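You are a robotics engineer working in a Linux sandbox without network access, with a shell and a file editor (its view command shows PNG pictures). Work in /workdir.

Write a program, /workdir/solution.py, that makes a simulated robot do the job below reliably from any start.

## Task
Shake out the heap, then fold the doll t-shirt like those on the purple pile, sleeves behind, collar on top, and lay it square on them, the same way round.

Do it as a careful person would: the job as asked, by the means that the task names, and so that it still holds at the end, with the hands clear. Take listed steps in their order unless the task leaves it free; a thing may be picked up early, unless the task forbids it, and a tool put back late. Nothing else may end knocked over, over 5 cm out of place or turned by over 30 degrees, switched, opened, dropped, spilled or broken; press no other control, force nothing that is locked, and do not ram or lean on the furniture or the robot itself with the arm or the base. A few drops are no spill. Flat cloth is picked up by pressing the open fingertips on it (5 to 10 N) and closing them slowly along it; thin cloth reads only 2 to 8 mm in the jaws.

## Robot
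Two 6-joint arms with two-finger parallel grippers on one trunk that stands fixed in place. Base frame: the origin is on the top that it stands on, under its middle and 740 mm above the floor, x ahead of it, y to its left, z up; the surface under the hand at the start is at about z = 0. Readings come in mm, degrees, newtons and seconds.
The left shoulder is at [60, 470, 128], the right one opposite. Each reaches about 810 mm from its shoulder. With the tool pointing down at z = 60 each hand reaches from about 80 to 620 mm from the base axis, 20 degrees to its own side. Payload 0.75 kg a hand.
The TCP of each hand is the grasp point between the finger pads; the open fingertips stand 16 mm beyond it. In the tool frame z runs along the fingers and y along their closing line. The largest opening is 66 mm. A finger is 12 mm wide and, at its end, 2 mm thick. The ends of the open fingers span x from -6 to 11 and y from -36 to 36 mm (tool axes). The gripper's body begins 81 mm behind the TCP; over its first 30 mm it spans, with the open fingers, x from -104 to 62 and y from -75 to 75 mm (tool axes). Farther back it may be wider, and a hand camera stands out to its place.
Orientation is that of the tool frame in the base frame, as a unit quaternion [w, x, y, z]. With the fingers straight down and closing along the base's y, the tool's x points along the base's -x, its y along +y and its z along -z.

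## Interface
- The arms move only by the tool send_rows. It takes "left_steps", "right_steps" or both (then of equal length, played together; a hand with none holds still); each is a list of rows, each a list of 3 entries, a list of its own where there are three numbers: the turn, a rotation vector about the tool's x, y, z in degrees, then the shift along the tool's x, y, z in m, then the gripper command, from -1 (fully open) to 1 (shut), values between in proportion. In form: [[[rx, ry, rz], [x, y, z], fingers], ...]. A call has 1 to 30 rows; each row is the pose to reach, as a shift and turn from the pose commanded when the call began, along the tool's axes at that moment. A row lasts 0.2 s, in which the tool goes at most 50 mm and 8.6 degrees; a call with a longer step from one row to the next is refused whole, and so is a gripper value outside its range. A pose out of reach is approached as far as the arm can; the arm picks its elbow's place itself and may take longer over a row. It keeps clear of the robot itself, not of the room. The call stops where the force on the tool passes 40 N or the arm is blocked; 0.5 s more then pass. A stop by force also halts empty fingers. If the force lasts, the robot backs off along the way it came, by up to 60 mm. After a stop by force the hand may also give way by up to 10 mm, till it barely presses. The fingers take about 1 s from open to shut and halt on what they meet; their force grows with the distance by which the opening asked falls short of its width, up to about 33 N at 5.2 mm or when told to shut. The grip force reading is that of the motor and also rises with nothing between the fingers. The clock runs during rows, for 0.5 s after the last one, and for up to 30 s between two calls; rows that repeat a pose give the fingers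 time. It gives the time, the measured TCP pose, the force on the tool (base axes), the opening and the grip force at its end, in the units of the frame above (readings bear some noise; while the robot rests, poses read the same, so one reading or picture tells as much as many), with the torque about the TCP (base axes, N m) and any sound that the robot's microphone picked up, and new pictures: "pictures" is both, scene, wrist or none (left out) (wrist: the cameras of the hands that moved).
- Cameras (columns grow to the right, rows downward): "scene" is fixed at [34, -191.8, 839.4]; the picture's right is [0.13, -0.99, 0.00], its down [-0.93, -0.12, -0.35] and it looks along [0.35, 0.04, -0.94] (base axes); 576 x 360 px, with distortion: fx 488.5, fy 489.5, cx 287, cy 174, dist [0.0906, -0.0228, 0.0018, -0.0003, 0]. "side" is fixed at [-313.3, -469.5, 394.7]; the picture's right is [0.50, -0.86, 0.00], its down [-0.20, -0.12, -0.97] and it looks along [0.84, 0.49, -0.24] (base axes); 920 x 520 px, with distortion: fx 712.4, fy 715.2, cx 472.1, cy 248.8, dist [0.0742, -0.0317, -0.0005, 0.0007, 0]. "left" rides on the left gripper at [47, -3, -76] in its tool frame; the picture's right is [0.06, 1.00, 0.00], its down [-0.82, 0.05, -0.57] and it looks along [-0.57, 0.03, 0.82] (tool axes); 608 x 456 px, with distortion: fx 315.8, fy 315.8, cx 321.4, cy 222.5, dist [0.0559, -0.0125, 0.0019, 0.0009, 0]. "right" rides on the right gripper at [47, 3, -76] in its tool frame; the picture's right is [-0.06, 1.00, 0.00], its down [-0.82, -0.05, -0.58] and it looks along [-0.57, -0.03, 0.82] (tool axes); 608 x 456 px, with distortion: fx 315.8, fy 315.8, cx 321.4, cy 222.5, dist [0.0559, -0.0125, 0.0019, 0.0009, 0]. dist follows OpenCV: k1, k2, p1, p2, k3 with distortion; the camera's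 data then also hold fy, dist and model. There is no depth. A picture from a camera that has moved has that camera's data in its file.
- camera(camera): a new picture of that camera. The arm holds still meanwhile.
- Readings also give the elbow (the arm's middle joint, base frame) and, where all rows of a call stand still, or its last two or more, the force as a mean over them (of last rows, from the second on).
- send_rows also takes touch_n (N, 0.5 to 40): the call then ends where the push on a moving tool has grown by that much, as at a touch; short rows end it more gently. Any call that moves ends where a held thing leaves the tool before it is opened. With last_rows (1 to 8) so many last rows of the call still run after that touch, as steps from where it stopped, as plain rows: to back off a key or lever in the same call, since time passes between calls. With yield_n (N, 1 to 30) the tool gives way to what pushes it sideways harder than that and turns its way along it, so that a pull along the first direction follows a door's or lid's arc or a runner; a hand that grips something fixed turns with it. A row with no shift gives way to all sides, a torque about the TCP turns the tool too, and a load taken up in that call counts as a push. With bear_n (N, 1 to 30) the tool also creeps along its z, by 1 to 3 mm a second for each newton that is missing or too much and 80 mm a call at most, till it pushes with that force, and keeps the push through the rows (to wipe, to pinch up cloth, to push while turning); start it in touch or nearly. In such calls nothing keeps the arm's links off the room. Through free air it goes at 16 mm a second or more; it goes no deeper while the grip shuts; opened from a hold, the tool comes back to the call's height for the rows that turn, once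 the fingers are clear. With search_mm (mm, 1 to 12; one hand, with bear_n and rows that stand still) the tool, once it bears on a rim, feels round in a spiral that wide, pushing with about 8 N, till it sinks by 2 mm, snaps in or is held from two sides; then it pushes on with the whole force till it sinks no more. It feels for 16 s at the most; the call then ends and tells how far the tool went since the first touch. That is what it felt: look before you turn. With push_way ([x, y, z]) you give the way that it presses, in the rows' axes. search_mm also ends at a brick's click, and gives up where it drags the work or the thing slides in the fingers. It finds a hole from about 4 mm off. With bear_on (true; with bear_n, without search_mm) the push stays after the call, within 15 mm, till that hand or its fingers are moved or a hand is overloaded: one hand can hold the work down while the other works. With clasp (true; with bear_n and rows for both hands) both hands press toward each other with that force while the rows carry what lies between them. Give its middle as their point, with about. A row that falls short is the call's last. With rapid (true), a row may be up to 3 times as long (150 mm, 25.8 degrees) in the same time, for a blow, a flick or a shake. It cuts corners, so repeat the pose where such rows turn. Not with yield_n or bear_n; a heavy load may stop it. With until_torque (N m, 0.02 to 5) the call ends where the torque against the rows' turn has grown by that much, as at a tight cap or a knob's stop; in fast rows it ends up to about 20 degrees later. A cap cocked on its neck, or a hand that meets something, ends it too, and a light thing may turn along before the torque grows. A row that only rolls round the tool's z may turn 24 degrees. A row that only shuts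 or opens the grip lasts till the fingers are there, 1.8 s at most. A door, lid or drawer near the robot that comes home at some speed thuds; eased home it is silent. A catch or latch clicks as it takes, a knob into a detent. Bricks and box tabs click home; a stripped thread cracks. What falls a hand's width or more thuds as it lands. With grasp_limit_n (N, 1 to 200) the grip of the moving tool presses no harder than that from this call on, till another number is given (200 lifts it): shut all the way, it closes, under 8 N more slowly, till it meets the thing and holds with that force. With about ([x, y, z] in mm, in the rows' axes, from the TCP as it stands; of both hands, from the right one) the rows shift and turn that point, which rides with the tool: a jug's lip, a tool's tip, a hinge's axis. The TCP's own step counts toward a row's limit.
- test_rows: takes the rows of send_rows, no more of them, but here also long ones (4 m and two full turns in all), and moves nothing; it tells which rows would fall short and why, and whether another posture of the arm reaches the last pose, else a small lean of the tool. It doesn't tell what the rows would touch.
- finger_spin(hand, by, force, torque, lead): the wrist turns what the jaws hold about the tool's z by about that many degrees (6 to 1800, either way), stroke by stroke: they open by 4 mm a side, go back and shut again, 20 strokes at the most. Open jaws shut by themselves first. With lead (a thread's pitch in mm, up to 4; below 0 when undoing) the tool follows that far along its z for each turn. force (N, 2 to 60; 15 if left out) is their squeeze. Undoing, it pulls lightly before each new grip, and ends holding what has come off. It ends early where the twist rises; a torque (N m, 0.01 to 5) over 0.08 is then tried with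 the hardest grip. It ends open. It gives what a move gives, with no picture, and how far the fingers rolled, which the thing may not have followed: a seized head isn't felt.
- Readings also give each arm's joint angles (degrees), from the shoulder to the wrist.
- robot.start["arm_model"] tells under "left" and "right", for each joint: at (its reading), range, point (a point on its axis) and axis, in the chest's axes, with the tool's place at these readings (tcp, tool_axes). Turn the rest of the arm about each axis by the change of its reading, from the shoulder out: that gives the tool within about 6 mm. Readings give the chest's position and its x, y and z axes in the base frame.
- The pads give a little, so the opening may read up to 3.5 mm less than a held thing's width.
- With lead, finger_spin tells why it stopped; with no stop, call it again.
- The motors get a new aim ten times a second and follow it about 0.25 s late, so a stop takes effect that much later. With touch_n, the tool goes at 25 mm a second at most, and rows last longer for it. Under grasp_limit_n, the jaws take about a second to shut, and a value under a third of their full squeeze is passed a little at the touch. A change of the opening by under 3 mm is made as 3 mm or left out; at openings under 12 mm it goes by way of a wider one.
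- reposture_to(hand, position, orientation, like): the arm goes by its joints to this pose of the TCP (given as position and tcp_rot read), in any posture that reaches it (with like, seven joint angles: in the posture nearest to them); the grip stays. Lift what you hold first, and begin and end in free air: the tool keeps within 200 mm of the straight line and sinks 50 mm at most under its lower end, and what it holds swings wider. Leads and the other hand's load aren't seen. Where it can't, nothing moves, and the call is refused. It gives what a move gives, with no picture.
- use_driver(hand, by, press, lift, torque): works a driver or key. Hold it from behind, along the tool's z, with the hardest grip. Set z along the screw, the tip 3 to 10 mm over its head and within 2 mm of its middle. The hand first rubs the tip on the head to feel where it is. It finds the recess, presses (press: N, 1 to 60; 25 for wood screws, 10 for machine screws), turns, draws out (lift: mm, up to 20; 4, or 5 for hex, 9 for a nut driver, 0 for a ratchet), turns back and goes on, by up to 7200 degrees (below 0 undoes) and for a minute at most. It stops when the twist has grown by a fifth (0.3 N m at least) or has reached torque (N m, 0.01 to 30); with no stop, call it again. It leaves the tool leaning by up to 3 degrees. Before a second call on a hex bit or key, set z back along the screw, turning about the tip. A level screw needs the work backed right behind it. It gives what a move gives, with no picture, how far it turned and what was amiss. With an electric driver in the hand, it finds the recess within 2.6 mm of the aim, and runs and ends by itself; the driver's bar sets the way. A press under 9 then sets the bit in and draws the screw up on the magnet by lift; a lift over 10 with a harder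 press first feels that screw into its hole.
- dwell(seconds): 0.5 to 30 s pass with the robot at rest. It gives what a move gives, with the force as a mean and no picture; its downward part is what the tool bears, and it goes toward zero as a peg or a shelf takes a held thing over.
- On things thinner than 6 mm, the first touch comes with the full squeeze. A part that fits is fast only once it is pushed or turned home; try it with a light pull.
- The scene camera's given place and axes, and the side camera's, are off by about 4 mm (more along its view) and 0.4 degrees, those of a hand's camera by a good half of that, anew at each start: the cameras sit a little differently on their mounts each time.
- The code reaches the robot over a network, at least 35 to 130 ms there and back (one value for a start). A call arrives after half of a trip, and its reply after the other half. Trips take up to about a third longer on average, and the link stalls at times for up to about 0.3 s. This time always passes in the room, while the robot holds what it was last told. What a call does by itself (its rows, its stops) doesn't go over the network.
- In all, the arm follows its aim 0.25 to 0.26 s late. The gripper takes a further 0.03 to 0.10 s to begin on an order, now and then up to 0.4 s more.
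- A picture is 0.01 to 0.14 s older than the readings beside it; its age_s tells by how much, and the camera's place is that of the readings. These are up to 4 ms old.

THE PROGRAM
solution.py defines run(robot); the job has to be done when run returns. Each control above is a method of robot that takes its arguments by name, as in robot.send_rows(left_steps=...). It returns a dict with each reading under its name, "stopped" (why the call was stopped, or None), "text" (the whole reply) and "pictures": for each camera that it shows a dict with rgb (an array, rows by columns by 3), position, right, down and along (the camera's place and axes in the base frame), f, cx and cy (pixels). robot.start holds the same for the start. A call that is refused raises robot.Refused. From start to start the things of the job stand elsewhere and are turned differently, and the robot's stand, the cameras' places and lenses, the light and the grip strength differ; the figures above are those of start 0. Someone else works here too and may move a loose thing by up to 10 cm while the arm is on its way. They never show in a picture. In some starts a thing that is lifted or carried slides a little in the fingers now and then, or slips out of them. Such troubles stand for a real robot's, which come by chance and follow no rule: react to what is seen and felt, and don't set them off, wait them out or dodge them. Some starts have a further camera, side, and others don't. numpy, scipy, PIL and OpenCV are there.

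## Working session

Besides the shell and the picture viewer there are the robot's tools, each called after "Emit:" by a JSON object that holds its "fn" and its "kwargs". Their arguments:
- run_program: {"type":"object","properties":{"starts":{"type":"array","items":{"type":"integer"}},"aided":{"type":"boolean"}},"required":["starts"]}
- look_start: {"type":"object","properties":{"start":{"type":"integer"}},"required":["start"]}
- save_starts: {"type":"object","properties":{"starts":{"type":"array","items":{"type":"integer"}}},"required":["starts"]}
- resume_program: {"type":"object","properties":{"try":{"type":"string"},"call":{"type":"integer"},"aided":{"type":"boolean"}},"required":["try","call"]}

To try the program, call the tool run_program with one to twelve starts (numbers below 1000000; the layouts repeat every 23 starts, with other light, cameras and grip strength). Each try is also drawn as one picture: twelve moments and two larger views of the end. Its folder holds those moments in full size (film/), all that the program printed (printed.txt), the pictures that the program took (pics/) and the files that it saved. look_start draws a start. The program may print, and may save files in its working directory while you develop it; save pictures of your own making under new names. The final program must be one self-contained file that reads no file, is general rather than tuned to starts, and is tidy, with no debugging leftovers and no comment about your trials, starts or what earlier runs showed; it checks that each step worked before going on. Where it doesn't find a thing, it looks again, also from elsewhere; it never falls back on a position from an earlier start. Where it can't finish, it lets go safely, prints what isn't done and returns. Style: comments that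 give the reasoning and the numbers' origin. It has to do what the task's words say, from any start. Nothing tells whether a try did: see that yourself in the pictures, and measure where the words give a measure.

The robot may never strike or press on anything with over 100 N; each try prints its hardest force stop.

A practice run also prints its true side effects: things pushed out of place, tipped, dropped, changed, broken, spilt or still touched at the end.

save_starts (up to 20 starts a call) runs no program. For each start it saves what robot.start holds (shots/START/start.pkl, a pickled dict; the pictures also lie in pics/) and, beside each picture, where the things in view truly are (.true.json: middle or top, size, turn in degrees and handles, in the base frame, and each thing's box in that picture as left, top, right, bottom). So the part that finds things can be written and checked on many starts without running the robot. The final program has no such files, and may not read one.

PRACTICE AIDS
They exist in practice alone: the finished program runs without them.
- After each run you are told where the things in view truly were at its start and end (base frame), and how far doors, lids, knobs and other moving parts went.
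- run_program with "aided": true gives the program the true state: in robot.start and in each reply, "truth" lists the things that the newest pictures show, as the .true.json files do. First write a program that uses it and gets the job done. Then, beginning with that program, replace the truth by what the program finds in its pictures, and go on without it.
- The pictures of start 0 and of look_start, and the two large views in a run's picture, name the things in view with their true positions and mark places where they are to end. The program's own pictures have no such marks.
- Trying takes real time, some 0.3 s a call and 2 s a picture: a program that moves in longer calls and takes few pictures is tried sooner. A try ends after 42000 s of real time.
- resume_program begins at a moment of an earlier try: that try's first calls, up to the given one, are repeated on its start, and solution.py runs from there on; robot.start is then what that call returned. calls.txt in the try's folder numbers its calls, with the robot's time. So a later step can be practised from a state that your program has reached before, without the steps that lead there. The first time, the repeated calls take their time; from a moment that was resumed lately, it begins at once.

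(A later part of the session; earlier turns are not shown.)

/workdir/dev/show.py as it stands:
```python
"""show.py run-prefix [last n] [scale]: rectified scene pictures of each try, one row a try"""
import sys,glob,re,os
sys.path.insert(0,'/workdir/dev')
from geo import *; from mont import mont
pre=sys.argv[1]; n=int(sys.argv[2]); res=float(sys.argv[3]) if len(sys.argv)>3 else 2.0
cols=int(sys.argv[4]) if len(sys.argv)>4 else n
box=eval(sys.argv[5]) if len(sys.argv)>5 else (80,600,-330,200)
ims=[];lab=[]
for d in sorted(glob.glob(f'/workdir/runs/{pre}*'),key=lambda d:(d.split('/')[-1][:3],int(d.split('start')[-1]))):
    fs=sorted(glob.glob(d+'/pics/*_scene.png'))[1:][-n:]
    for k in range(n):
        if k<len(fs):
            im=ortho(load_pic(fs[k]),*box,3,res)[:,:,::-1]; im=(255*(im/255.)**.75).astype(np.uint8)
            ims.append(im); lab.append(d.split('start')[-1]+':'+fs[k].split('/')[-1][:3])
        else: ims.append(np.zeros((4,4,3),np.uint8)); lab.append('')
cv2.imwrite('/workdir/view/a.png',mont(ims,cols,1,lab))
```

Emit:
{"fn": "run_program", "kwargs": {"starts": [0,1,3,4,5,6,10,19], "aided": true}}

```text
start 0: the program ran to its end; ended at 107 s after 46 calls; force stops 0; side effects: doll tee is still touched; picture: runs/010_start0/film.png
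truly, at the start (base frame, mm): purple doll t-shirt middle [400.0, -124.0, 21.0], its own corners (two of the hem, then the upper outer ends) [[365.0, -219.0, 2.0], [409.0, -189.0, 21.0], [513.0, -172.0, 3.0], [336.0, -48.0, 1.0]], the middle of its top edge [491.0, -126.0, 8.0], 26% lying open; scrap tray middle [235.0, 200.0, 11.0], turned -86.0 degrees; blue eye middle [314.0, 317.0, 64.0], turned -90.0 degrees; folded doll t-shirt middle [313.0, -485.0, 30.0], turned -68.0 degrees; folded doll t-shirt middle [319.0, -473.0, 10.0], turned -70.0 degrees
truly, at the end (base frame, mm): purple doll t-shirt middle [251.0, -72.0, 10.0], its own corners (two of the hem, then the upper outer ends) [[396.0, 44.0, 4.0], [367.0, -161.0, 2.0], [201.0, -229.0, 1.0], [238.0, 120.0, 1.0]], the middle of its top edge [200.0, -79.0, 8.0], 55% lying open; scrap tray middle [235.0, 200.0, 11.0], turned -86.0 degrees; folded doll t-shirt middle [319.0, -473.0, 10.0], turned -70.0 degrees; folded doll t-shirt middle [313.0, -485.0, 30.0], turned -68.0 degrees; leaflet middle [589.0, 335.0, 133.0], turned -90.0 degrees
4 0.75 0.7
4 halt pinch

start 1: the program ran to its end; ended at 29 s after 13 calls; force stops 0; side effects: none; picture: runs/010_start1/film.png
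truly, at the start (base frame, mm): purple doll t-shirt middle [340.0, -197.0, 21.0], its own corners (two of the hem, then the upper outer ends) [[264.0, -264.0, 2.0], [317.0, -258.0, 21.0], [416.0, -293.0, 3.0], [320.0, -99.0, 1.0]], the middle of its top edge [419.0, -243.0, 8.0], 27% lying open; folded doll t-shirt middle [398.0, -467.0, 30.0], turned -112.0 degrees; folded doll t-shirt middle [406.0, -472.0, 10.0], turned -114.0 degrees; scrap tray middle [235.0, 200.0, 11.0], turned -86.0 degrees; blue eye middle [314.0, 317.0, 64.0], turned -90.0 degrees; blue eye middle [314.0, 353.0, 64.0], turned -90.0 degrees
truly, at the end (base frame, mm): purple doll t-shirt middle [328.0, -65.0, 9.0], its own corners (two of the hem, then the upper outer ends) [[219.0, 58.0, 2.0], [198.0, -164.0, 2.0], [347.0, -247.0, 15.0], [364.0, 128.0, 17.0]], the middle of its top edge [421.0, -80.0, 2.0], 68% lying open; blue eye middle [314.0, 353.0, 64.0], turned -90.0 degrees; blue eye middle [314.0, 317.0, 64.0], turned -90.0 degrees; folded doll t-shirt middle [398.0, -467.0, 30.0], turned -112.0 degrees; folded doll t-shirt middle [406.0, -472.0, 10.0], turned -114.0 degrees; scrap tray middle [235.0, 200.0, 11.0], turned -86.0 degrees; leaflet middle [589.0, 335.0, 133.0], turned -90.0 degrees
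7 halt open 0.68

start 3: the program ran to its end; ended at 104 s after 46 calls; force stops 0; side effects: none; picture: runs/010_start3/film.png
truly, at the start (base frame, mm): purple doll t-shirt middle [383.0, -135.0, 21.0], its own corners (two of the hem, then the upper outer ends) [[299.0, -189.0, 2.0], [351.0, -192.0, 21.0], [444.0, -242.0, 3.0], [380.0, -35.0, 1.0]], the middle of its top edge [455.0, -192.0, 8.0], 27% lying open; blue eye middle [314.0, 353.0, 64.0], turned -90.0 degrees; blue eye middle [314.0, 317.0, 64.0], turned -90.0 degrees; leaflet middle [589.0, 335.0, 133.0], turned -90.0 degrees; folded doll t-shirt middle [301.0, -444.0, 30.0], turned -82.0 degrees; folded doll t-shirt middle [311.0, -435.0, 10.0], turned -85.0 degrees; scrap tray middle [235.0, 200.0, 11.0], turned -86.0 degrees
truly, at the end (base frame, mm): purple doll t-shirt middle [207.0, -26.0, 9.0], its own corners (two of the hem, then the upper outer ends) [[343.0, 52.0, 13.0], [374.0, -106.0, 4.0], [132.0, -206.0, 8.0], [225.0, -23.0, 11.0]], the middle of its top edge [191.0, -20.0, 5.0], 57% lying open; folded doll t-shirt middle [311.0, -435.0, 10.0], turned -85.0 degrees; folded doll t-shirt middle [301.0, -444.0, 30.0], turned -82.0 degrees; scrap tray middle [235.0, 200.0, 11.0], turned -86.0 degrees
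6 0.73 0.71
6 halt pinch

start 4: the program ran to its end; ended at 32 s after 11 calls; force stops 0; side effects: doll tee is still touched; picture: runs/010_start4/film.png
truly, at the start (base frame, mm): purple doll t-shirt middle [297.0, -161.0, 21.0], its own corners (two of the hem, then the upper outer ends) [[255.0, -252.0, 2.0], [301.0, -226.0, 21.0], [406.0, -218.0, 3.0], [240.0, -79.0, 1.0]], the middle of its top edge [388.0, -170.0, 8.0], 26% lying open; blue eye middle [314.0, 353.0, 64.0], turned -90.0 degrees; folded doll t-shirt middle [339.0, -481.0, 30.0], turned -104.0 degrees; blue eye middle [314.0, 317.0, 64.0], turned -90.0 degrees; folded doll t-shirt middle [348.0, -487.0, 10.0], turned -107.0 degrees; leaflet middle [589.0, 335.0, 133.0], turned -90.0 degrees; scrap tray middle [235.0, 200.0, 11.0], turned -86.0 degrees
truly, at the end (base frame, mm): purple doll t-shirt middle [303.0, -163.0, 19.0], its own corners (two of the hem, then the upper outer ends) [[252.0, -252.0, 2.0], [311.0, -228.0, 22.0], [407.0, -213.0, 1.0], [232.0, -80.0, 1.0]], the middle of its top edge [392.0, -176.0, 4.0], 28% lying open; folded doll t-shirt middle [348.0, -487.0, 10.0], turned -107.0 degrees; scrap tray middle [235.0, 200.0, 11.0], turned -86.0 degrees; folded doll t-shirt middle [339.0, -481.0, 30.0], turned -104.0 degrees; blue eye middle [314.0, 317.0, 64.0], turned -90.0 degrees; blue eye middle [314.0, 353.0, 64.0], turned -90.0 degrees
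3 halt pinch

start 5: the program ran to its end; ended at 101 s after 43 calls; force stops 0; side effects: none; picture: runs/010_start5/film.png
truly, at the start (base frame, mm): purple doll t-shirt middle [311.0, -184.0, 21.0], its own corners (two of the hem, then the upper outer ends) [[251.0, -264.0, 2.0], [301.0, -248.0, 21.0], [406.0, -262.0, 3.0], [272.0, -92.0, 1.0]], the middle of its top edge [398.0, -212.0, 8.0], 27% lying open; blue eye middle [314.0, 353.0, 64.0], turned -90.0 degrees; blue eye middle [314.0, 317.0, 64.0], turned -90.0 degrees; leaflet middle [589.0, 335.0, 133.0], turned -90.0 degrees; folded doll t-shirt middle [325.0, -430.0, 30.0], turned -92.0 degrees; folded doll t-shirt middle [333.0, -429.0, 10.0], turned -95.0 degrees; scrap tray middle [235.0, 200.0, 11.0], turned -86.0 degrees
truly, at the end (base frame, mm): purple doll t-shirt middle [243.0, -78.0, 11.0], its own corners (two of the hem, then the upper outer ends) [[388.0, -54.0, 19.0], [388.0, -129.0, 24.0], [253.0, -79.0, 8.0], [164.0, -90.0, 12.0]], the middle of its top edge [203.0, -100.0, 6.0], 44% lying open; blue eye middle [314.0, 353.0, 64.0], turned -90.0 degrees; blue eye middle [314.0, 317.0, 64.0], turned -90.0 degrees; folded doll t-shirt middle [325.0, -430.0, 30.0], turned -92.0 degrees; folded doll t-shirt middle [333.0, -429.0, 10.0], turned -95.0 degrees; scrap tray middle [235.0, 200.0, 11.0], turned -86.0 degrees; leaflet middle [589.0, 335.0, 133.0], turned -90.0 degrees
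2 0.77 0.75

start 6: the program ran to its end; ended at 51 s after 22 calls; force stops 0; side effects: doll tee is still touched; picture: runs/010_start6/film.png
truly, at the start (base frame, mm): purple doll t-shirt middle [358.0, -202.0, 21.0], its own corners (two of the hem, then the upper outer ends) [[282.0, -268.0, 2.0], [334.0, -263.0, 21.0], [434.0, -299.0, 3.0], [339.0, -104.0, 1.0]], the middle of its top edge [437.0, -248.0, 8.0], 27% lying open; blue eye middle [314.0, 353.0, 64.0], turned -90.0 degrees; blue eye middle [314.0, 317.0, 64.0], turned -90.0 degrees; leaflet middle [589.0, 335.0, 133.0], turned -90.0 degrees; folded doll t-shirt middle [392.0, -432.0, 30.0], turned -105.0 degrees; folded doll t-shirt middle [400.0, -438.0, 10.0], turned -108.0 degrees; scrap tray middle [235.0, 200.0, 11.0], turned -86.0 degrees
truly, at the end (base frame, mm): purple doll t-shirt middle [346.0, -49.0, 7.0], its own corners (two of the hem, then the upper outer ends) [[239.0, 67.0, 1.0], [193.0, -173.0, 2.0], [416.0, -226.0, 7.0], [413.0, 122.0, 9.0]], the middle of its top edge [458.0, -69.0, 2.0], 74% lying open; scrap tray middle [235.0, 200.0, 11.0], turned -86.0 degrees; blue eye middle [314.0, 317.0, 64.0], turned -90.0 degrees; blue eye middle [314.0, 353.0, 64.0], turned -90.0 degrees; leaflet middle [589.0, 335.0, 133.0], turned -90.0 degrees; folded doll t-shirt middle [400.0, -438.0, 10.0], turned -108.0 degrees; folded doll t-shirt middle [392.0, -432.0, 30.0], turned -105.0 degrees
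0 halt pinch

start 10: the program ran to its end; ended at 98 s after 43 calls; force stops 0; side effects: none; picture: runs/010_start10/film.png
truly, at the start (base frame, mm): purple doll t-shirt middle [326.0, -125.0, 21.0], its own corners (two of the hem, then the upper outer ends) [[254.0, -195.0, 2.0], [306.0, -188.0, 21.0], [407.0, -218.0, 3.0], [302.0, -28.0, 1.0]], the middle of its top edge [407.0, -167.0, 8.0], 27% lying open; scrap tray middle [235.0, 200.0, 11.0], turned -86.0 degrees; folded doll t-shirt middle [377.0, -479.0, 30.0], turned -112.0 degrees; folded doll t-shirt middle [385.0, -483.0, 10.0], turned -115.0 degrees
truly, at the end (base frame, mm): purple doll t-shirt middle [234.0, 35.0, 12.0], its own corners (two of the hem, then the upper outer ends) [[307.0, 138.0, 2.0], [389.0, 48.0, 11.0], [204.0, 84.0, 25.0], [228.0, 35.0, 5.0]], the middle of its top edge [225.0, -11.0, 6.0], 44% lying open; blue eye middle [314.0, 317.0, 64.0], turned -90.0 degrees; folded doll t-shirt middle [377.0, -479.0, 30.0], turned -112.0 degrees; folded doll t-shirt middle [385.0, -483.0, 10.0], turned -115.0 degrees; scrap tray middle [235.0, 200.0, 11.0], turned -86.0 degrees; leaflet middle [589.0, 335.0, 133.0], turned -90.0 degrees
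0 0.74 0.67

start 19: the program ran to its end; ended at 78 s after 37 calls; force stops 0; side effects: doll tee is still touched; picture: runs/010_start19/film.png
truly, at the start (base frame, mm): purple doll t-shirt middle [358.0, -210.0, 21.0], its own corners (two of the hem, then the upper outer ends) [[308.0, -297.0, 2.0], [356.0, -275.0, 21.0], [462.0, -276.0, 3.0], [309.0, -123.0, 1.0]], the middle of its top edge [448.0, -227.0, 8.0], 27% lying open; blue eye middle [314.0, 353.0, 64.0], turned -90.0 degrees; blue eye middle [314.0, 317.0, 64.0], turned -90.0 degrees; leaflet middle [589.0, 335.0, 133.0], turned -90.0 degrees; scrap tray middle [235.0, 200.0, 11.0], turned -86.0 degrees; folded doll t-shirt middle [444.0, -480.0, 30.0], turned -62.0 degrees; folded doll t-shirt middle [449.0, -470.0, 10.0], turned -65.0 degrees
truly, at the end (base frame, mm): purple doll t-shirt middle [288.0, -46.0, 5.0], its own corners (two of the hem, then the upper outer ends) [[449.0, 77.0, 3.0], [455.0, -176.0, 12.0], [239.0, -168.0, 12.0], [219.0, 135.0, 1.0]], the middle of its top edge [136.0, -50.0, 2.0], 91% lying open; scrap tray middle [235.0, 201.0, 11.0], turned -87.0 degrees; leaflet middle [589.0, 335.0, 133.0], turned -90.0 degrees
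5 0.77 0.92
5 halt pinch
```

```bash
cd /workdir; grep -h -E "TEXT" runs/010*/log.txt | cut -c1-220 | sort | uniq -c | sort -rn | head -8; grep -h MISS runs/010*/log.txt | awk '{printf "%s ",$5}'; python3 dev/show.py 010 4 2.1 8 "(110,550,-290,190)"
```

```text
     14    TEXT hardest press of base, trunk or arm so far: 62 N
     14    TEXT hardest press of base, trunk or arm so far: 43 N
      2    TEXT stopped in row 9 (right hand): the arm was blocked; the commanded pose is now the measured one
      1    TEXT the right upper arm leant on something, up to 63 N
      1    TEXT the right upper arm leant on something, up to 45 N
      1    TEXT the right upper arm leant on something, up to 4 N
      1    TEXT the right upper arm leant on something, up to 35 N
      1    TEXT the right upper arm leant on something, up to 27 N
0.0 1.7 2.0 4.1 6.1 2.7 2.0 0.0 0.0 2.7 0.0 1.8 2.2 6.2 1.8 4.6 2.0 2.8 1.6 2.0 6.0 1.0 2.4 0.0 3.5 2.1 0.0 0.0 0.0 1.8 2.0 0.0 4.2 6.2 3.9 2.2 2.2 0.0 0.0 0.0 0.0 0.0 2.6 0.0 1.8 2.0 5.8 6.0 2.0 3.0 2.5 3.0 3.5 2.3 0.0 0.0 0.0 2.1 
```

View /workdir/view/a.png

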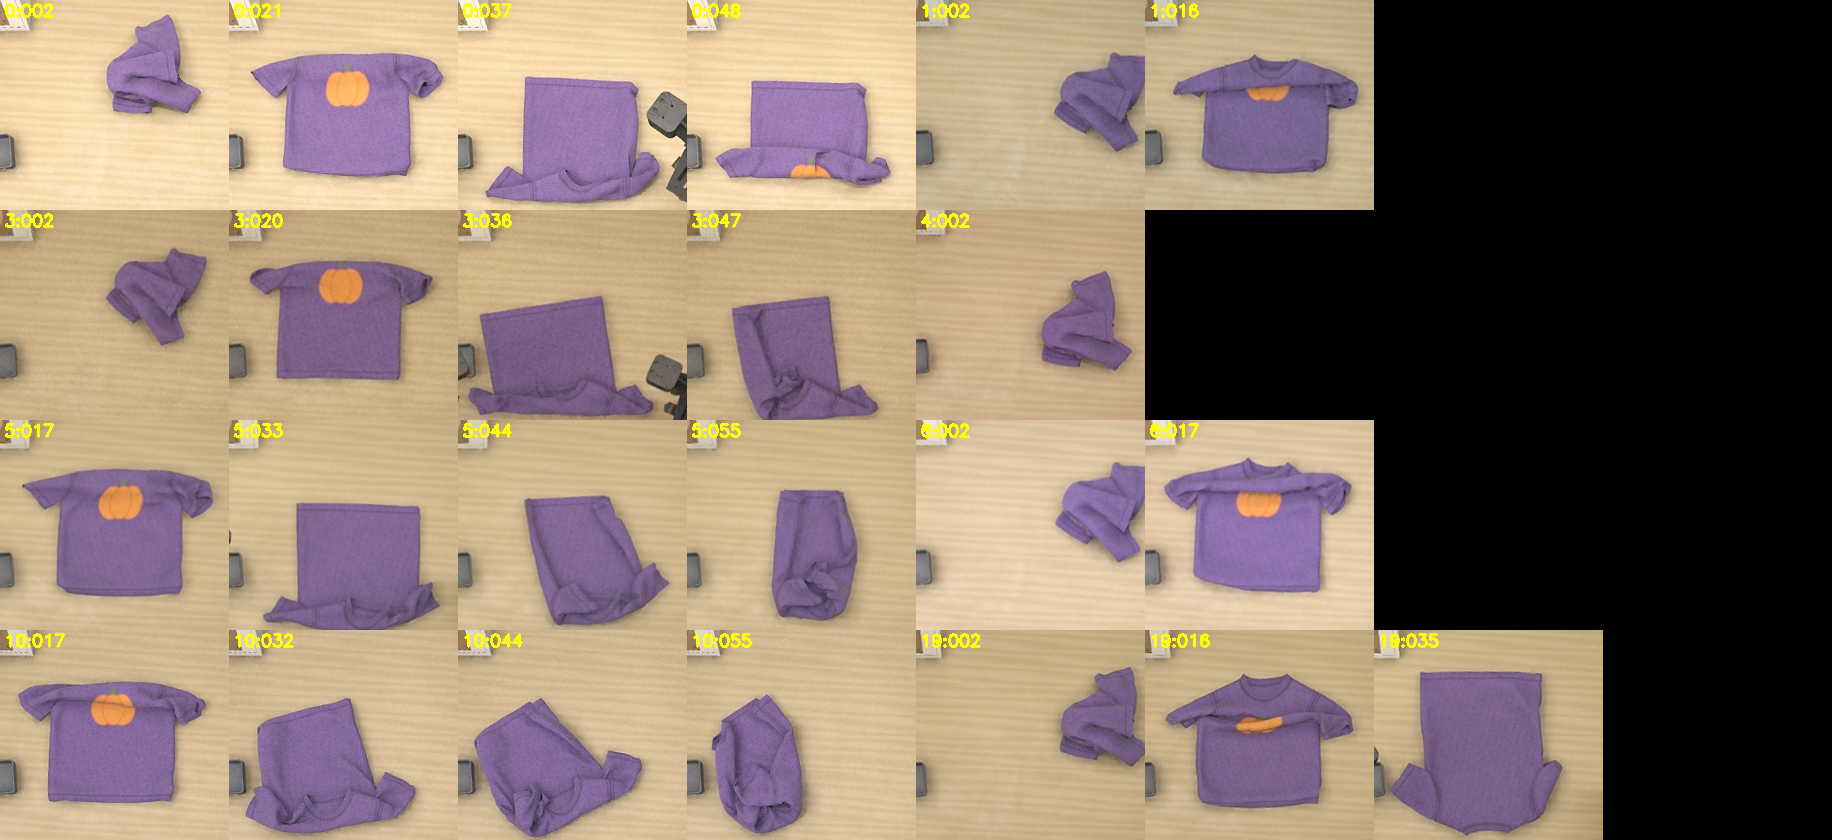

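```bash
cd /workdir && ls dev runs && wc -l dev/*.py
```

```text
dev:
core.py
dbg.py
e1.py
e2.py
e3.py
e4.py
e5.py
e6.py
geo.py
lib0.py
list.py
mont.py
show.py

runs:
003_start16
004_start0
005_start0
006_start0
006_start10
006_start2
007_start0
008_start0
008_start1
008_start10
008_start2
008_start3
008_start4
009_start0
009_start1
009_start11
009_start2
009_start3
009_start4
009_start5
009_start7
010_start0
010_start1
010_start10
010_start19
010_start3
010_start4
010_start5
010_start6
  297 dev/core.py
   24 dev/dbg.py
   20 dev/e1.py
   12 dev/e2.py
   18 dev/e3.py
   12 dev/e4.py
   68 dev/e5.py
  111 dev/e6.py
   30 dev/geo.py
  105 dev/lib0.py
   19 dev/list.py
   14 dev/mont.py
   16 dev/show.py
  746 total
```

```bash
cd /workdir && cat dev/core.py
```

```text
import numpy as np
import cv2
from scipy.spatial.transform import Rotation as Rot

HANDS = ('left', 'right')
TIP = 16.0
UP = np.array([0.0, 0.0, 1.0])
UPPER_ARM, FOREARM, HAND = 306.0, 300.0, 216.0
SHOULDER = {'left': np.array([60.0, 470.0, 128.0]), 'right': np.array([60.0, -470.0, 128.0])}


def unit(deg):
    return np.array([np.cos(np.radians(deg)), np.sin(np.radians(deg))])


def heading(v):
    return float(np.degrees(np.arctan2(v[1], v[0])))


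def wrap(deg):
    return (deg + 180.0) % 360.0 - 180.0


def at(xy, z):
    return np.array([xy[0], xy[1], float(z)])


def tool_axes(yaw, tilt=0.0, toward=None):
    """yaw: heading of the tool's -x with the fingers down; they close across it."""
    upright = Rot.from_euler('z', yaw, degrees=True).as_matrix() @ np.diag([-1.0, 1.0, -1.0])
    axis = at(unit((yaw if toward is None else toward) - 90.0), 0.0)
    return Rot.from_rotvec(axis * np.radians(tilt)).as_matrix() @ upright


def strain(hand, tip, axes):
    """0 where the arm takes the pose with ease, else roughly mm beyond."""
    d = tip - HAND * axes[:, 2] - SHOULDER[hand]
    r, span = np.hypot(d[0], d[1]), np.linalg.norm(d)
    if span > 585.0:
        return span - 585.0
    rise = np.arctan2(d[2], r) + np.arccos((span ** 2 + UPPER_ARM ** 2 - FOREARM ** 2) / (2 * span * UPPER_ARM))
    elbow = UPPER_ARM * at(d[:2] / r * np.cos(rise), np.sin(rise))
    bend = np.degrees(np.arccos(np.clip((d - elbow) @ axes[:, 2] / FOREARM, -1, 1)))
    return max(0.0, 4.0 * (bend - 120.0)) + max(0.0, -(SHOULDER[hand][1] + elbow[1]) - 515.0)


def radial(hand, xy):
    return heading(np.asarray(xy[:2]) - SHOULDER[hand][:2])


def easy_axes(hand, tip, yaw=None, least=0.0, toward=None):
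    yaw = radial(hand, tip) if yaw is None else yaw
    toward = radial(hand, tip) if toward is None else toward
    tilts = sorted(np.arange(0.0, 81.0, 2.0), key=lambda t: abs(t - least))
    options = [tool_axes(yaw, t, toward) for t in tilts]
    return min(options, key=lambda axes: strain(hand, tip, axes))


def grip_for(width):
    return 1.0 - 2.0 * width / 66.0


class Halt(Exception):
    pass


class Arms:
    def __init__(self, robot):
        self.robot = robot
        self.reading = dict(robot.start)
        self.tip, self.axes, self.grip = {}, {}, {}
        for hand in HANDS:
            self.tip[hand], self.axes[hand] = self.measured(hand)
            self.grip[hand] = grip_for(self.width(hand)) if self.width(hand) > 12 else 1.0
        self.stopped = None

    def measured(self, hand):
        w, x, y, z = self.reading[hand + '_tcp_rot']
        axes = Rot.from_quat([x, y, z, w]).as_matrix()
        return np.array(self.reading[hand + '_position']) + TIP * axes[:, 2], axes

    def width(self, hand):
        return self.reading[hand + '_grip_width']

    def picture(self, camera):
        reply = self.robot.camera(camera=camera)
        self.reading.update(reply)
        return reply['pictures'][camera]

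    def play(self, rows, **options):
        count = max(len(r) for r in rows.values())
        rows = {hand: r + [r[-1]] * (count - len(r)) for hand, r in rows.items()}
        for first in range(0, count, 30):
            steps = {}
            for hand, poses in rows.items():
                base = self.axes[hand]
                origin = self.tip[hand] - TIP * base[:, 2]
                steps[hand + '_steps'] = [
                    [np.degrees(Rot.from_matrix(base.T @ axes).as_rotvec()).tolist(),
                     (base.T @ (tip - TIP * axes[:, 2] - origin) / 1000.0).tolist(), float(np.clip(grip, -1, 1))]
                    for tip, axes, grip in poses[first:first + 30]]
            reply = self.robot.send_rows(**steps, **options)
            self.reading.update(reply)
            self.stopped = reply['stopped']
            note(reply)
            for hand, poses in rows.items():
                self.tip[hand], self.axes[hand], self.grip[hand] = poses[first:first + 30][-1]
                tip, axes = self.measured(hand)
                if self.stopped:
                    self.tip[hand], self.axes[hand] = tip, axes
                elif 'bear_n' in options:
                    self.tip[hand] = at(self.tip[hand], tip[2] - 7.0)
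            if self.stopped:
                log('STOP', self.stopped)
                return False
        return True

    def rows_for(self, ways, step=40.0, turn=8.0):
        now = {hand: (self.tip[hand], self.axes[hand], self.grip[hand]) for hand in ways}
        rows = {hand: [] for hand in ways}
        for i in range(max(len(way) for way in ways.values())):
            goal, spin, count = {}, {}, 1
            for hand, way in ways.items():
                given = (tuple(way[min(i, len(way) - 1)]) + (None, None))[:3]
                goal[hand] = tuple(old if new is None else new for old, new in zip(now[hand], given))
                goal[hand] = (np.asarray(goal[hand][0], float),) + goal[hand][1:]
                spin[hand] = Rot.from_matrix(now[hand][1].T @ goal[hand][1]).as_rotvec()
                count = max(count, np.linalg.norm(goal[hand][0] - now[hand][0]) / step,
                            np.degrees(np.linalg.norm(spin[hand])) / turn)
            count = int(np.ceil(count))
            for hand in ways:
                for part in np.arange(1, count + 1) / count:
                    rows[hand].append((now[hand][0] + part * (goal[hand][0] - now[hand][0]),
                                       now[hand][1] @ Rot.from_rotvec(spin[hand] * part).as_matrix(), goal[hand][2]))
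            now = goal
        return rows

    def move(self, ways, step=45.0, rest=0, **options):
        rows = self.rows_for(ways, step)
        return self.play({hand: r + [r[-1]] * rest for hand, r in rows.items()}, **options)

    def pinch(self, hands, force=7.0, press_rows=5, close_rows=5):
        down = np.mean([self.axes[hand].T @ -UP for hand in hands], axis=0)
        rows = {}
        for hand in hands:
            grips = [self.grip[hand]] * press_rows + list(np.linspace(self.grip[hand], 1.0, close_rows + 1)[1:]) + [1.0]
            rows[hand] = [(self.tip[hand], self.axes[hand], grip) for grip in grips]
        return self.play(rows, bear_n=force, push_way=(down / np.linalg.norm(down)).tolist())


# ---------------------------------------------------------------- seeing
CELL = 2.0
ORIGIN = np.array([0.0, -660.0])
GRID = np.stack(np.meshgrid(np.arange(350) * CELL, np.arange(500) * CELL, indexing='ij'), -1) + ORIGIN


def project(picture, points):
    d = points - picture['position']
    depth = d @ picture['along']
    x, y = d @ picture['right'] / np.maximum(depth, 1), d @ picture['down'] / np.maximum(depth, 1)
    k1, k2, p1, p2, k3 = picture.get('dist', np.zeros(5))
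    r2 = np.minimum(x * x + y * y, 2.5)
    gain = 1 + r2 * (k1 + r2 * (k2 + r2 * k3))
    u = picture['cx'] + picture['f'] * (x * gain + 2 * p1 * x * y + p2 * (r2 + 2 * x * x))
    v = picture['cy'] + picture.get('fy', picture['f']) * (y * gain + p1 * (r2 + 2 * y * y) + 2 * p2 * x * y)
    return np.where(depth > 1, u, -1).astype(np.float32), v.astype(np.float32)


class View:
    def __init__(self, picture, height=3.0, grid=GRID):
        self.picture, self.grid = picture, grid
        u, v = project(picture, np.dstack([grid, np.full(grid.shape[:2], height)]))
        rgb = cv2.GaussianBlur(picture['rgb'].astype(np.float32), (0, 0), 0.6)
        self.rgb = cv2.remap(rgb, u, v, cv2.INTER_LINEAR)
        self.inside = (u >= 0) & (v >= 0) & (u <= rgb.shape[1] - 1) & (v <= rgb.shape[0] - 1)
        tone = np.log(self.rgb + 4.0)
        blue, red = tone[..., 2] - tone[..., 1], tone[..., 0] - tone[..., 1]
        self.purple = self.inside & (blue > 0.14) & (red > 0.08)
        self.orange = self.inside & (blue < -0.58) & (red > 0.4)
        self.cloth = self.purple | self.orange | (self.inside & (red > 0.36))
        self.wood = self.inside & ~self.cloth & (blue < -0.12) & (self.rgb[..., 1] > 60)


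def disc(mm):
    size = 2 * int(round(mm / CELL)) + 1
    return cv2.getStructuringElement(cv2.MORPH_ELLIPSE, (size, size))


def cell_of(xy):
    return tuple(np.clip(np.round((np.asarray(xy[:2]) - ORIGIN) / CELL).astype(int), 0, np.array(GRID.shape[:2]) - 1))


def patches(view):
    mask = cv2.morphologyEx(view.cloth.astype(np.uint8), cv2.MORPH_OPEN, disc(4))
    count, labels = cv2.connectedComponents(mask)
    found = []
    for k in range(1, count):
        patch = (labels == k).astype(np.uint8)
        if (view.purple & (patch > 0)).sum() * CELL ** 2 > 3000:
            cv2.drawContours(patch, cv2.findContours(patch, cv2.RETR_EXTERNAL, cv2.CHAIN_APPROX_NONE)[0], -1, 1, -1)
            found.append(patch > 0)
    return found


def outline(mask):
    contour = max(cv2.findContours(mask.astype(np.uint8), cv2.RETR_EXTERNAL, cv2.CHAIN_APPROX_NONE)[0], key=len)
    return contour[:, 0, ::-1] * CELL + ORIGIN


def depth_map(mask):
    m = mask.astype(np.uint8)
    return CELL * (cv2.distanceTransform(m, cv2.DIST_L2, 5) - cv2.distanceTransform(1 - m, cv2.DIST_L2, 5))


def hand_offset(picture, mask, xy):
    """Shift from where the map has the cloth to where the hand's camera sees it."""
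    view = View(picture)
    near = np.linalg.norm(GRID - xy[:2], axis=-1) < 55
    seen = (view.cloth.astype(np.float32) - view.wood) * near
    i, j = cell_of(xy)
    pad, reach = 30, 12
    seen = np.pad(seen, 60)[i + 60 - pad:i + 61 + pad, j + 60 - pad:j + 61 + pad]
    known = np.pad(np.clip(depth_map(mask) / 4.0, -1, 1), 60, constant_values=-1)
    known = known[i + 60 - pad - reach:i + 61 + pad + reach, j + 60 - pad - reach:j + 61 + pad + reach]
    score = cv2.matchTemplate(known.astype(np.float32), seen, cv2.TM_CCORR) / max(np.abs(seen).sum(), 1)
    shifts = -CELL * (np.stack(np.meshgrid(*[np.arange(-reach, reach + 1)] * 2, indexing='ij'), -1))
    best = np.unravel_index(np.argmax(score - 1.5e-4 * (shifts ** 2).sum(-1)), score.shape)
    return shifts[best], float(score[best])


def sample(field, points):
    index = np.clip(np.round((points - ORIGIN) / CELL).astype(int), 0, np.array(field.shape) - 1)
    return field[index[..., 0], index[..., 1]]


# ---------------------------------------------------------------- the shirt's pattern
NECK, SHOULDER_END, ARMPIT, HEM = (0.0, 41.0), (-33.0, 105.0), (-135.0, 128.0), (-338.0, 128.0)


def mirrored(points):
    return [(a, -b) for a, b in reversed(points)]


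def edge_points(*lines):
    """Points and outward normals along polylines that run anticlockwise round the cloth."""
    points, normals = [], []
    for line in lines:
        for a, b in zip(np.array(line[:-1], float), np.array(line[1:], float)):
            length = np.linalg.norm(b - a)
            count = max(2, int(length / 10))
            points += [a + (b - a) * (k + 0.5) / count for k in range(count)]
            normals += [np.array([b[1] - a[1], a[0] - b[0]]) / length] * count
    return np.array(points), np.array(normals)


YOKE_LINE = mirrored([(-9.0, 18.0), NECK, SHOULDER_END]) + [(-9.0, 18.0), NECK, SHOULDER_END]
HEM_LINE = [(-200.0, 128.0), HEM] + mirrored([(-200.0, 128.0), HEM])
YOKE, SKIRT, BODY = edge_points(YOKE_LINE), edge_points(HEM_LINE), edge_points(YOKE_LINE, HEM_LINE)


class Frame:
    def __init__(self, origin, angle):
        self.origin, self.angle = np.array(origin, float), wrap(angle)
        self.ahead, self.left = unit(angle), unit(angle + 90.0)

    def place(self, points):
        return self.origin + np.asarray(points, float) @ np.array([self.ahead, self.left])

    def local(self, points):
        return (np.asarray(points, float) - self.origin) @ np.array([self.ahead, self.left]).T


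def fit_edges(mask, pattern, like=None):
    """Best place of a piece of outline on a mask, and the mean misfit in mm."""
    points, normals = pattern
    anchor = points[len(points) // 2]
    probes = np.vstack([points - 4 * normals, points + 4 * normals]) - anchor
    wanted = np.repeat([4.0, -4.0], len(points))
    depth = depth_map(mask)

    def misfit(spots, angle):
        turned = probes @ np.array([unit(angle), unit(angle + 90.0)])
        return np.minimum(np.abs(sample(depth, spots[:, None] + turned) - wanted), 15.0).mean(1)

    def best_of(spots, choices):
        table = np.array([misfit(spots, angle) for angle in choices])
        k, n = np.unravel_index(table.argmin(), table.shape)
        return table[k, n], spots[n], choices[k]

    spots, angles = outline(mask)[::2], np.arange(0.0, 360.0, 5.0)
    if like is not None:
        spots = spots[np.abs(like.local(spots)[:, 1] - anchor[1]) < 25]
        angles = like.angle + np.arange(-10.0, 10.1, 5.0)
    _, spot, angle = best_of(spots, angles)
    around = np.stack(np.meshgrid(*[np.arange(-10.0, 11.0, 2.0)] * 2), -1).reshape(-1, 2)
    cost, spot, angle = best_of(spot + around, angle + np.arange(-5.0, 5.1, 1.0))
    return Frame(spot - anchor @ np.array([unit(angle), unit(angle + 90.0)]), angle), float(cost)
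```

```bash
cd /workdir && cat dev/dbg.py dev/e6.py dev/show.py
```

```text
np.set_printoptions(precision=1,suppress=True,linewidth=220)
_LOG=open('log.txt','w')
def log(*a):
    print(*a,file=_LOG,flush=True)
def truth(A,name='purple'):
    T=A.reading.get('truth')
    if not T: return None
    if isinstance(T,dict): T=T.get('things',T)
    T=[t for t in T if name in t['name']]
    return max(T,key=lambda t:t['centre'][2]) if T else None
def brief(A):
    t=truth(A)
    return '' if t is None else f"oc={np.array(t['own_corners']).astype(int).tolist()} neck={np.array(t['neck']).astype(int).tolist()} open={t['lies_open']} top={t['top_z']}"
def rep(A,tag,hands=HANDS):
    s=f"{tag} t={A.reading['time']:.1f}"
    for h in hands:
        p,_=A.measured(h); s+=f" | {h[0]} tip={p} err={p-A.tip[h]} F={np.array(A.reading[h+'_contact_force'])} w={A.width(h)}"
    log(s)
def variant(robot,n):
    return int(abs(robot.start['pictures']['scene']['position'][0])*10)%n
def note(reply):
    for l in reply['text'].split('\n'):
        if l.strip() and not l.startswith(('time','left_','right_','chest','pictures','left joints','right joints','stops so')): log('   TEXT',l[:300])
PARK={'left':np.array([290,430,230.]),'right':np.array([300,-490,230.])}
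def yaw_of(axes): return heading(axes[:,1])-90
def park(A):
    W={}
    for h in HANDS:
        W[h]=[(at(A.tip[h],max(A.tip[h][2],90)),),(PARK[h],tool_axes(0))]
    A.move(W,step=48)
def grasp_plan(h,mask,end,width,yaws=None,need=20):
    D=depth_map(mask)
    C=end+np.stack(np.meshgrid(*[np.arange(-36,37,2.)]*2),-1).reshape(-1,2)
    r=radial(h,end); best=None
    for yaw in (r+np.arange(-40,41,10.) if yaws is None else yaws):
        u,w=unit(yaw+90),unit(yaw)
        line=np.linspace(-width/2,width/2,11)[:,None]*u
        lack=0
        for s in (-9,0,9):
            d=sample(D,C[:,None]+line+s*w)
            lack=lack+np.maximum(0,need-(d>0).mean(1)*width)+np.maximum(0,5-np.maximum(d[:,0],d[:,-1]))
        cost=np.linalg.norm(C-end,axis=1)+2*lack+0.08*abs(wrap(yaw-r))
        k=cost.argmin()
        if best is None or cost[k]<best[0]: best=(cost[k],C[k],yaw)
    return best[1],best[2]
def take(A,m,plan,width=36,least=20,force=7):
    G={h:np.array(p[0],float) for h,p in plan.items()}
    R={h:easy_axes(h,at(G[h],50),p[1],least,toward=p[1]) for h,p in plan.items()}
    for h in G: log(h,G[h],plan[h][1],R[h][:,2])
    A.move({h:[(at(G[h],0)-110*R[h][:,2],R[h],grip_for(width)),(at(G[h]-3*unit(radial(h,G[h])),30),)] for h in G}); rep(A,'hover')
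    T={};S={}
    for h in G:
        S[h],q=hand_offset(A.picture(h),m,G[h]); log(h,'offset',S[h],q)
        T[h]=G[h]+S[h]
    todo=list(G)
    for k in range(2):
        A.move({h:[(at(T[h]-3*unit(radial(h,G[h])),8),)] for h in todo})
        A.pinch(todo,force); rep(A,'pinch')
        for h in todo:
            e=A.measured(h)[0][:2]-T[h]; r=radial(h,G[h]); log('MISS',h,round(e@unit(r),1),round(e@unit(r+90),1),A.width(h))
        todo=[h for h in todo if A.width(h)<0.9]
        if not todo: return S
        A.move({h:[(None,None,grip_for(width)),(at(A.tip[h],25),)] for h in todo})
        c=GRID[m].mean(0)
        for h in todo: T[h]=T[h]+8*unit(heading(c-G[h]))
    raise Halt('pinch')
def P(h,x,z,s,y0=-45,least=24):
    p=np.array([x,y0+(s if h=='left' else -s),z],float); return p,easy_axes(h,p+[0,0,40*(z>300)],-90 if h=='left' else 90,least)
def shake(A,n=2,way=([0,0,40],[0,0,40],[0,0,-60],[0,0,-60])):
    A.move({h:[(A.tip[h]+d,) for d in list(way)*n+[[0,0,0]]] for h in HANDS},step=140,rapid=True,rest=2); rep(A,'shake')
def look(A):
    park(A)
    v=View(A.picture('scene')); t=truth(A); ps=patches(v); log('LOOK',brief(A))
    return v,min(ps,key=lambda p:np.linalg.norm(GRID[p].mean(0)-t['centre'][:2]))
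def release(A,ways,width=24,wipe=22):
    A.move({h:[(None,None,grip_for(width)),(None,),(None,),(A.tip[h]+at(wipe*d,0),),(A.tip[h]+at(wipe*1.5*d,25),)] for h,d in ways.items()},step=15)
def held(A,ok,hands=HANDS):
    if not ok or min(A.width(h) for h in hands)<.5: raise Halt('lost %s'%[A.width(h) for h in hands])
def pass1(A,m,V):
    o=outline(m); d=np.linalg.norm(o[:,None]-o[None],axis=-1); i,j=np.unravel_index(d.argmax(),d.shape)
    e=sorted([o[i],o[j]],key=lambda p:-p[1])
    take(A,m,{h:grasp_plan(h,m,p,38) for h,p in zip(HANDS,e)},38,24)
    ok=A.move({'right':[(at(A.tip['right'],70),),P('right',360,250,110),P('right',330,380,120),P('right',320,380,175)],
               'left':[(at(A.tip['left'],20),),P('left',330,25,60),P('left',330,60,60),P('left',320,380,175)]})
    rep(A,'lift'); held(A,ok)
    shake(A,2); log(brief(A))
    back=[60,100][V%2]
    held(A,A.move({h:[P(h,220,300,175),P(h,230,230,175),P(h,450,35,175),P(h,450-back,15,178)] for h in HANDS})); rep(A,'lay')
    A.move({h:[(None,None,grip_for(30))] for h in HANDS},rest=2)
def pass2(A,m,V):
    f,c=fit_edges(m,YOKE,fit_edges(m,SKIRT)[0]); log('yoke',f.origin,f.angle,c)
    s=[95,115][V//2%2]
    pts=sorted([f.place([-(s-41)*.5-2,k*s]) for k in (1,-1)],key=lambda p:-p[1])
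    take(A,m,{h:grasp_plan(h,m,p,32,[f.angle+(-105 if h=='left' else 105)+d for d in (0,15,-15)],need=16) for h,p in zip(HANDS,pts)},32,24)
    s=np.linalg.norm((A.tip['left']-A.tip['right'])[:2])/2+2
    held(A,A.move({h:[(at(A.tip[h],70),),P(h,360,250,s),P(h,330,380,s)] for h in HANDS})); rep(A,'lift')
    shake(A,2); A.picture('side'); log(brief(A))
    held(A,A.move({h:[P(h,470,345,s),P(h,465,295,s),P(h,165,12,s)] for h in HANDS})); rep(A,'lay')
    release(A,{h:unit(180) for h in HANDS})
def fold(A,m,f,jobs,half=80):
    """jobs: hand -> (side,'hem'|'sleeve')"""
    plan={};o=f.local(outline(m))
    for h,(side,what) in jobs.items():
        if what=='hem':
            plan[h]=grasp_plan(h,m,f.place([-338,side*130]),30,[radial(h,f.place([-338,side*130]))+d for d in (-20,0,20)],need=16)
        else:
            q=o[(o[:,0]>-190)]; q=q[np.argmax(side*q[:,1])]
            plan[h]=grasp_plan(h,m,f.place(q),36)
    S=take(A,m,plan,32,16)
    W={};dirs={}
    for h,(side,what) in jobs.items():
        g=f.local(plan[h][0]); d=abs(g[1])-half; dirs[h]=-side*f.left
        W[h]=[]
        for a in (30,60,90,120,150,180):
            p=at(f.place([g[0],side*(half+d*np.cos(np.radians(a))**1)])+S[h],8+(0.7*d+4)*np.sin(np.radians(a))+4*a/180)
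            W[h].append((p,easy_axes(h,p,plan[h][1],16)))
    held(A,A.move(W,step=25),list(jobs)); rep(A,'folded')
    release(A,dirs,wipe=15)
def run(robot):
    A=Arms(robot); V=variant(robot,8); log('variant',V)
    try:
        v,m=look(A)
        pass1(A,m,V)
        v,m=look(A); o1=truth(A)['lies_open']
        if o1<.7: raise Halt('open %s'%o1)
        pass2(A,m,V)
        v,m=look(A); print(V,o1,truth(A)['lies_open'])
        f,c=fit_edges(m,BODY); log('body',f.origin,f.angle,c)
        L=1 if f.left[1]>0 else -1
        steps=[{'left':(L,'hem'),'right':(L,'sleeve')},{'right':(-L,'hem'),'left':(-L,'sleeve')}] if V//4 else [{'left':(L,'sleeve'),'right':(-L,'hem')},{'left':(L,'hem'),'right':(-L,'sleeve')}]
        for jobs in steps:
            fold(A,m,f,jobs)
            v,m=look(A)
    except Halt as e: print(V,'halt',e)
"""show.py run-prefix [last n] [scale]: rectified scene pictures of each try, one row a try"""
import sys,glob,re,os
sys.path.insert(0,'/workdir/dev')
from geo import *; from mont import mont
pre=sys.argv[1]; n=int(sys.argv[2]); res=float(sys.argv[3]) if len(sys.argv)>3 else 2.0
cols=int(sys.argv[4]) if len(sys.argv)>4 else n
box=eval(sys.argv[5]) if len(sys.argv)>5 else (80,600,-330,200)
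ims=[];lab=[]
for d in sorted(glob.glob(f'/workdir/runs/{pre}*'),key=lambda d:(d.split('/')[-1][:3],int(d.split('start')[-1]))):
    fs=sorted(glob.glob(d+'/pics/*_scene.png'))[1:][-n:]
    for k in range(n):
        if k<len(fs):
            im=ortho(load_pic(fs[k]),*box,3,res)[:,:,::-1]; im=(255*(im/255.)**.75).astype(np.uint8)
            ims.append(im); lab.append(d.split('start')[-1]+':'+fs[k].split('/')[-1][:3])
        else: ims.append(np.zeros((4,4,3),np.uint8)); lab.append('')
cv2.imwrite('/workdir/view/a.png',mont(ims,cols,1,lab))
```

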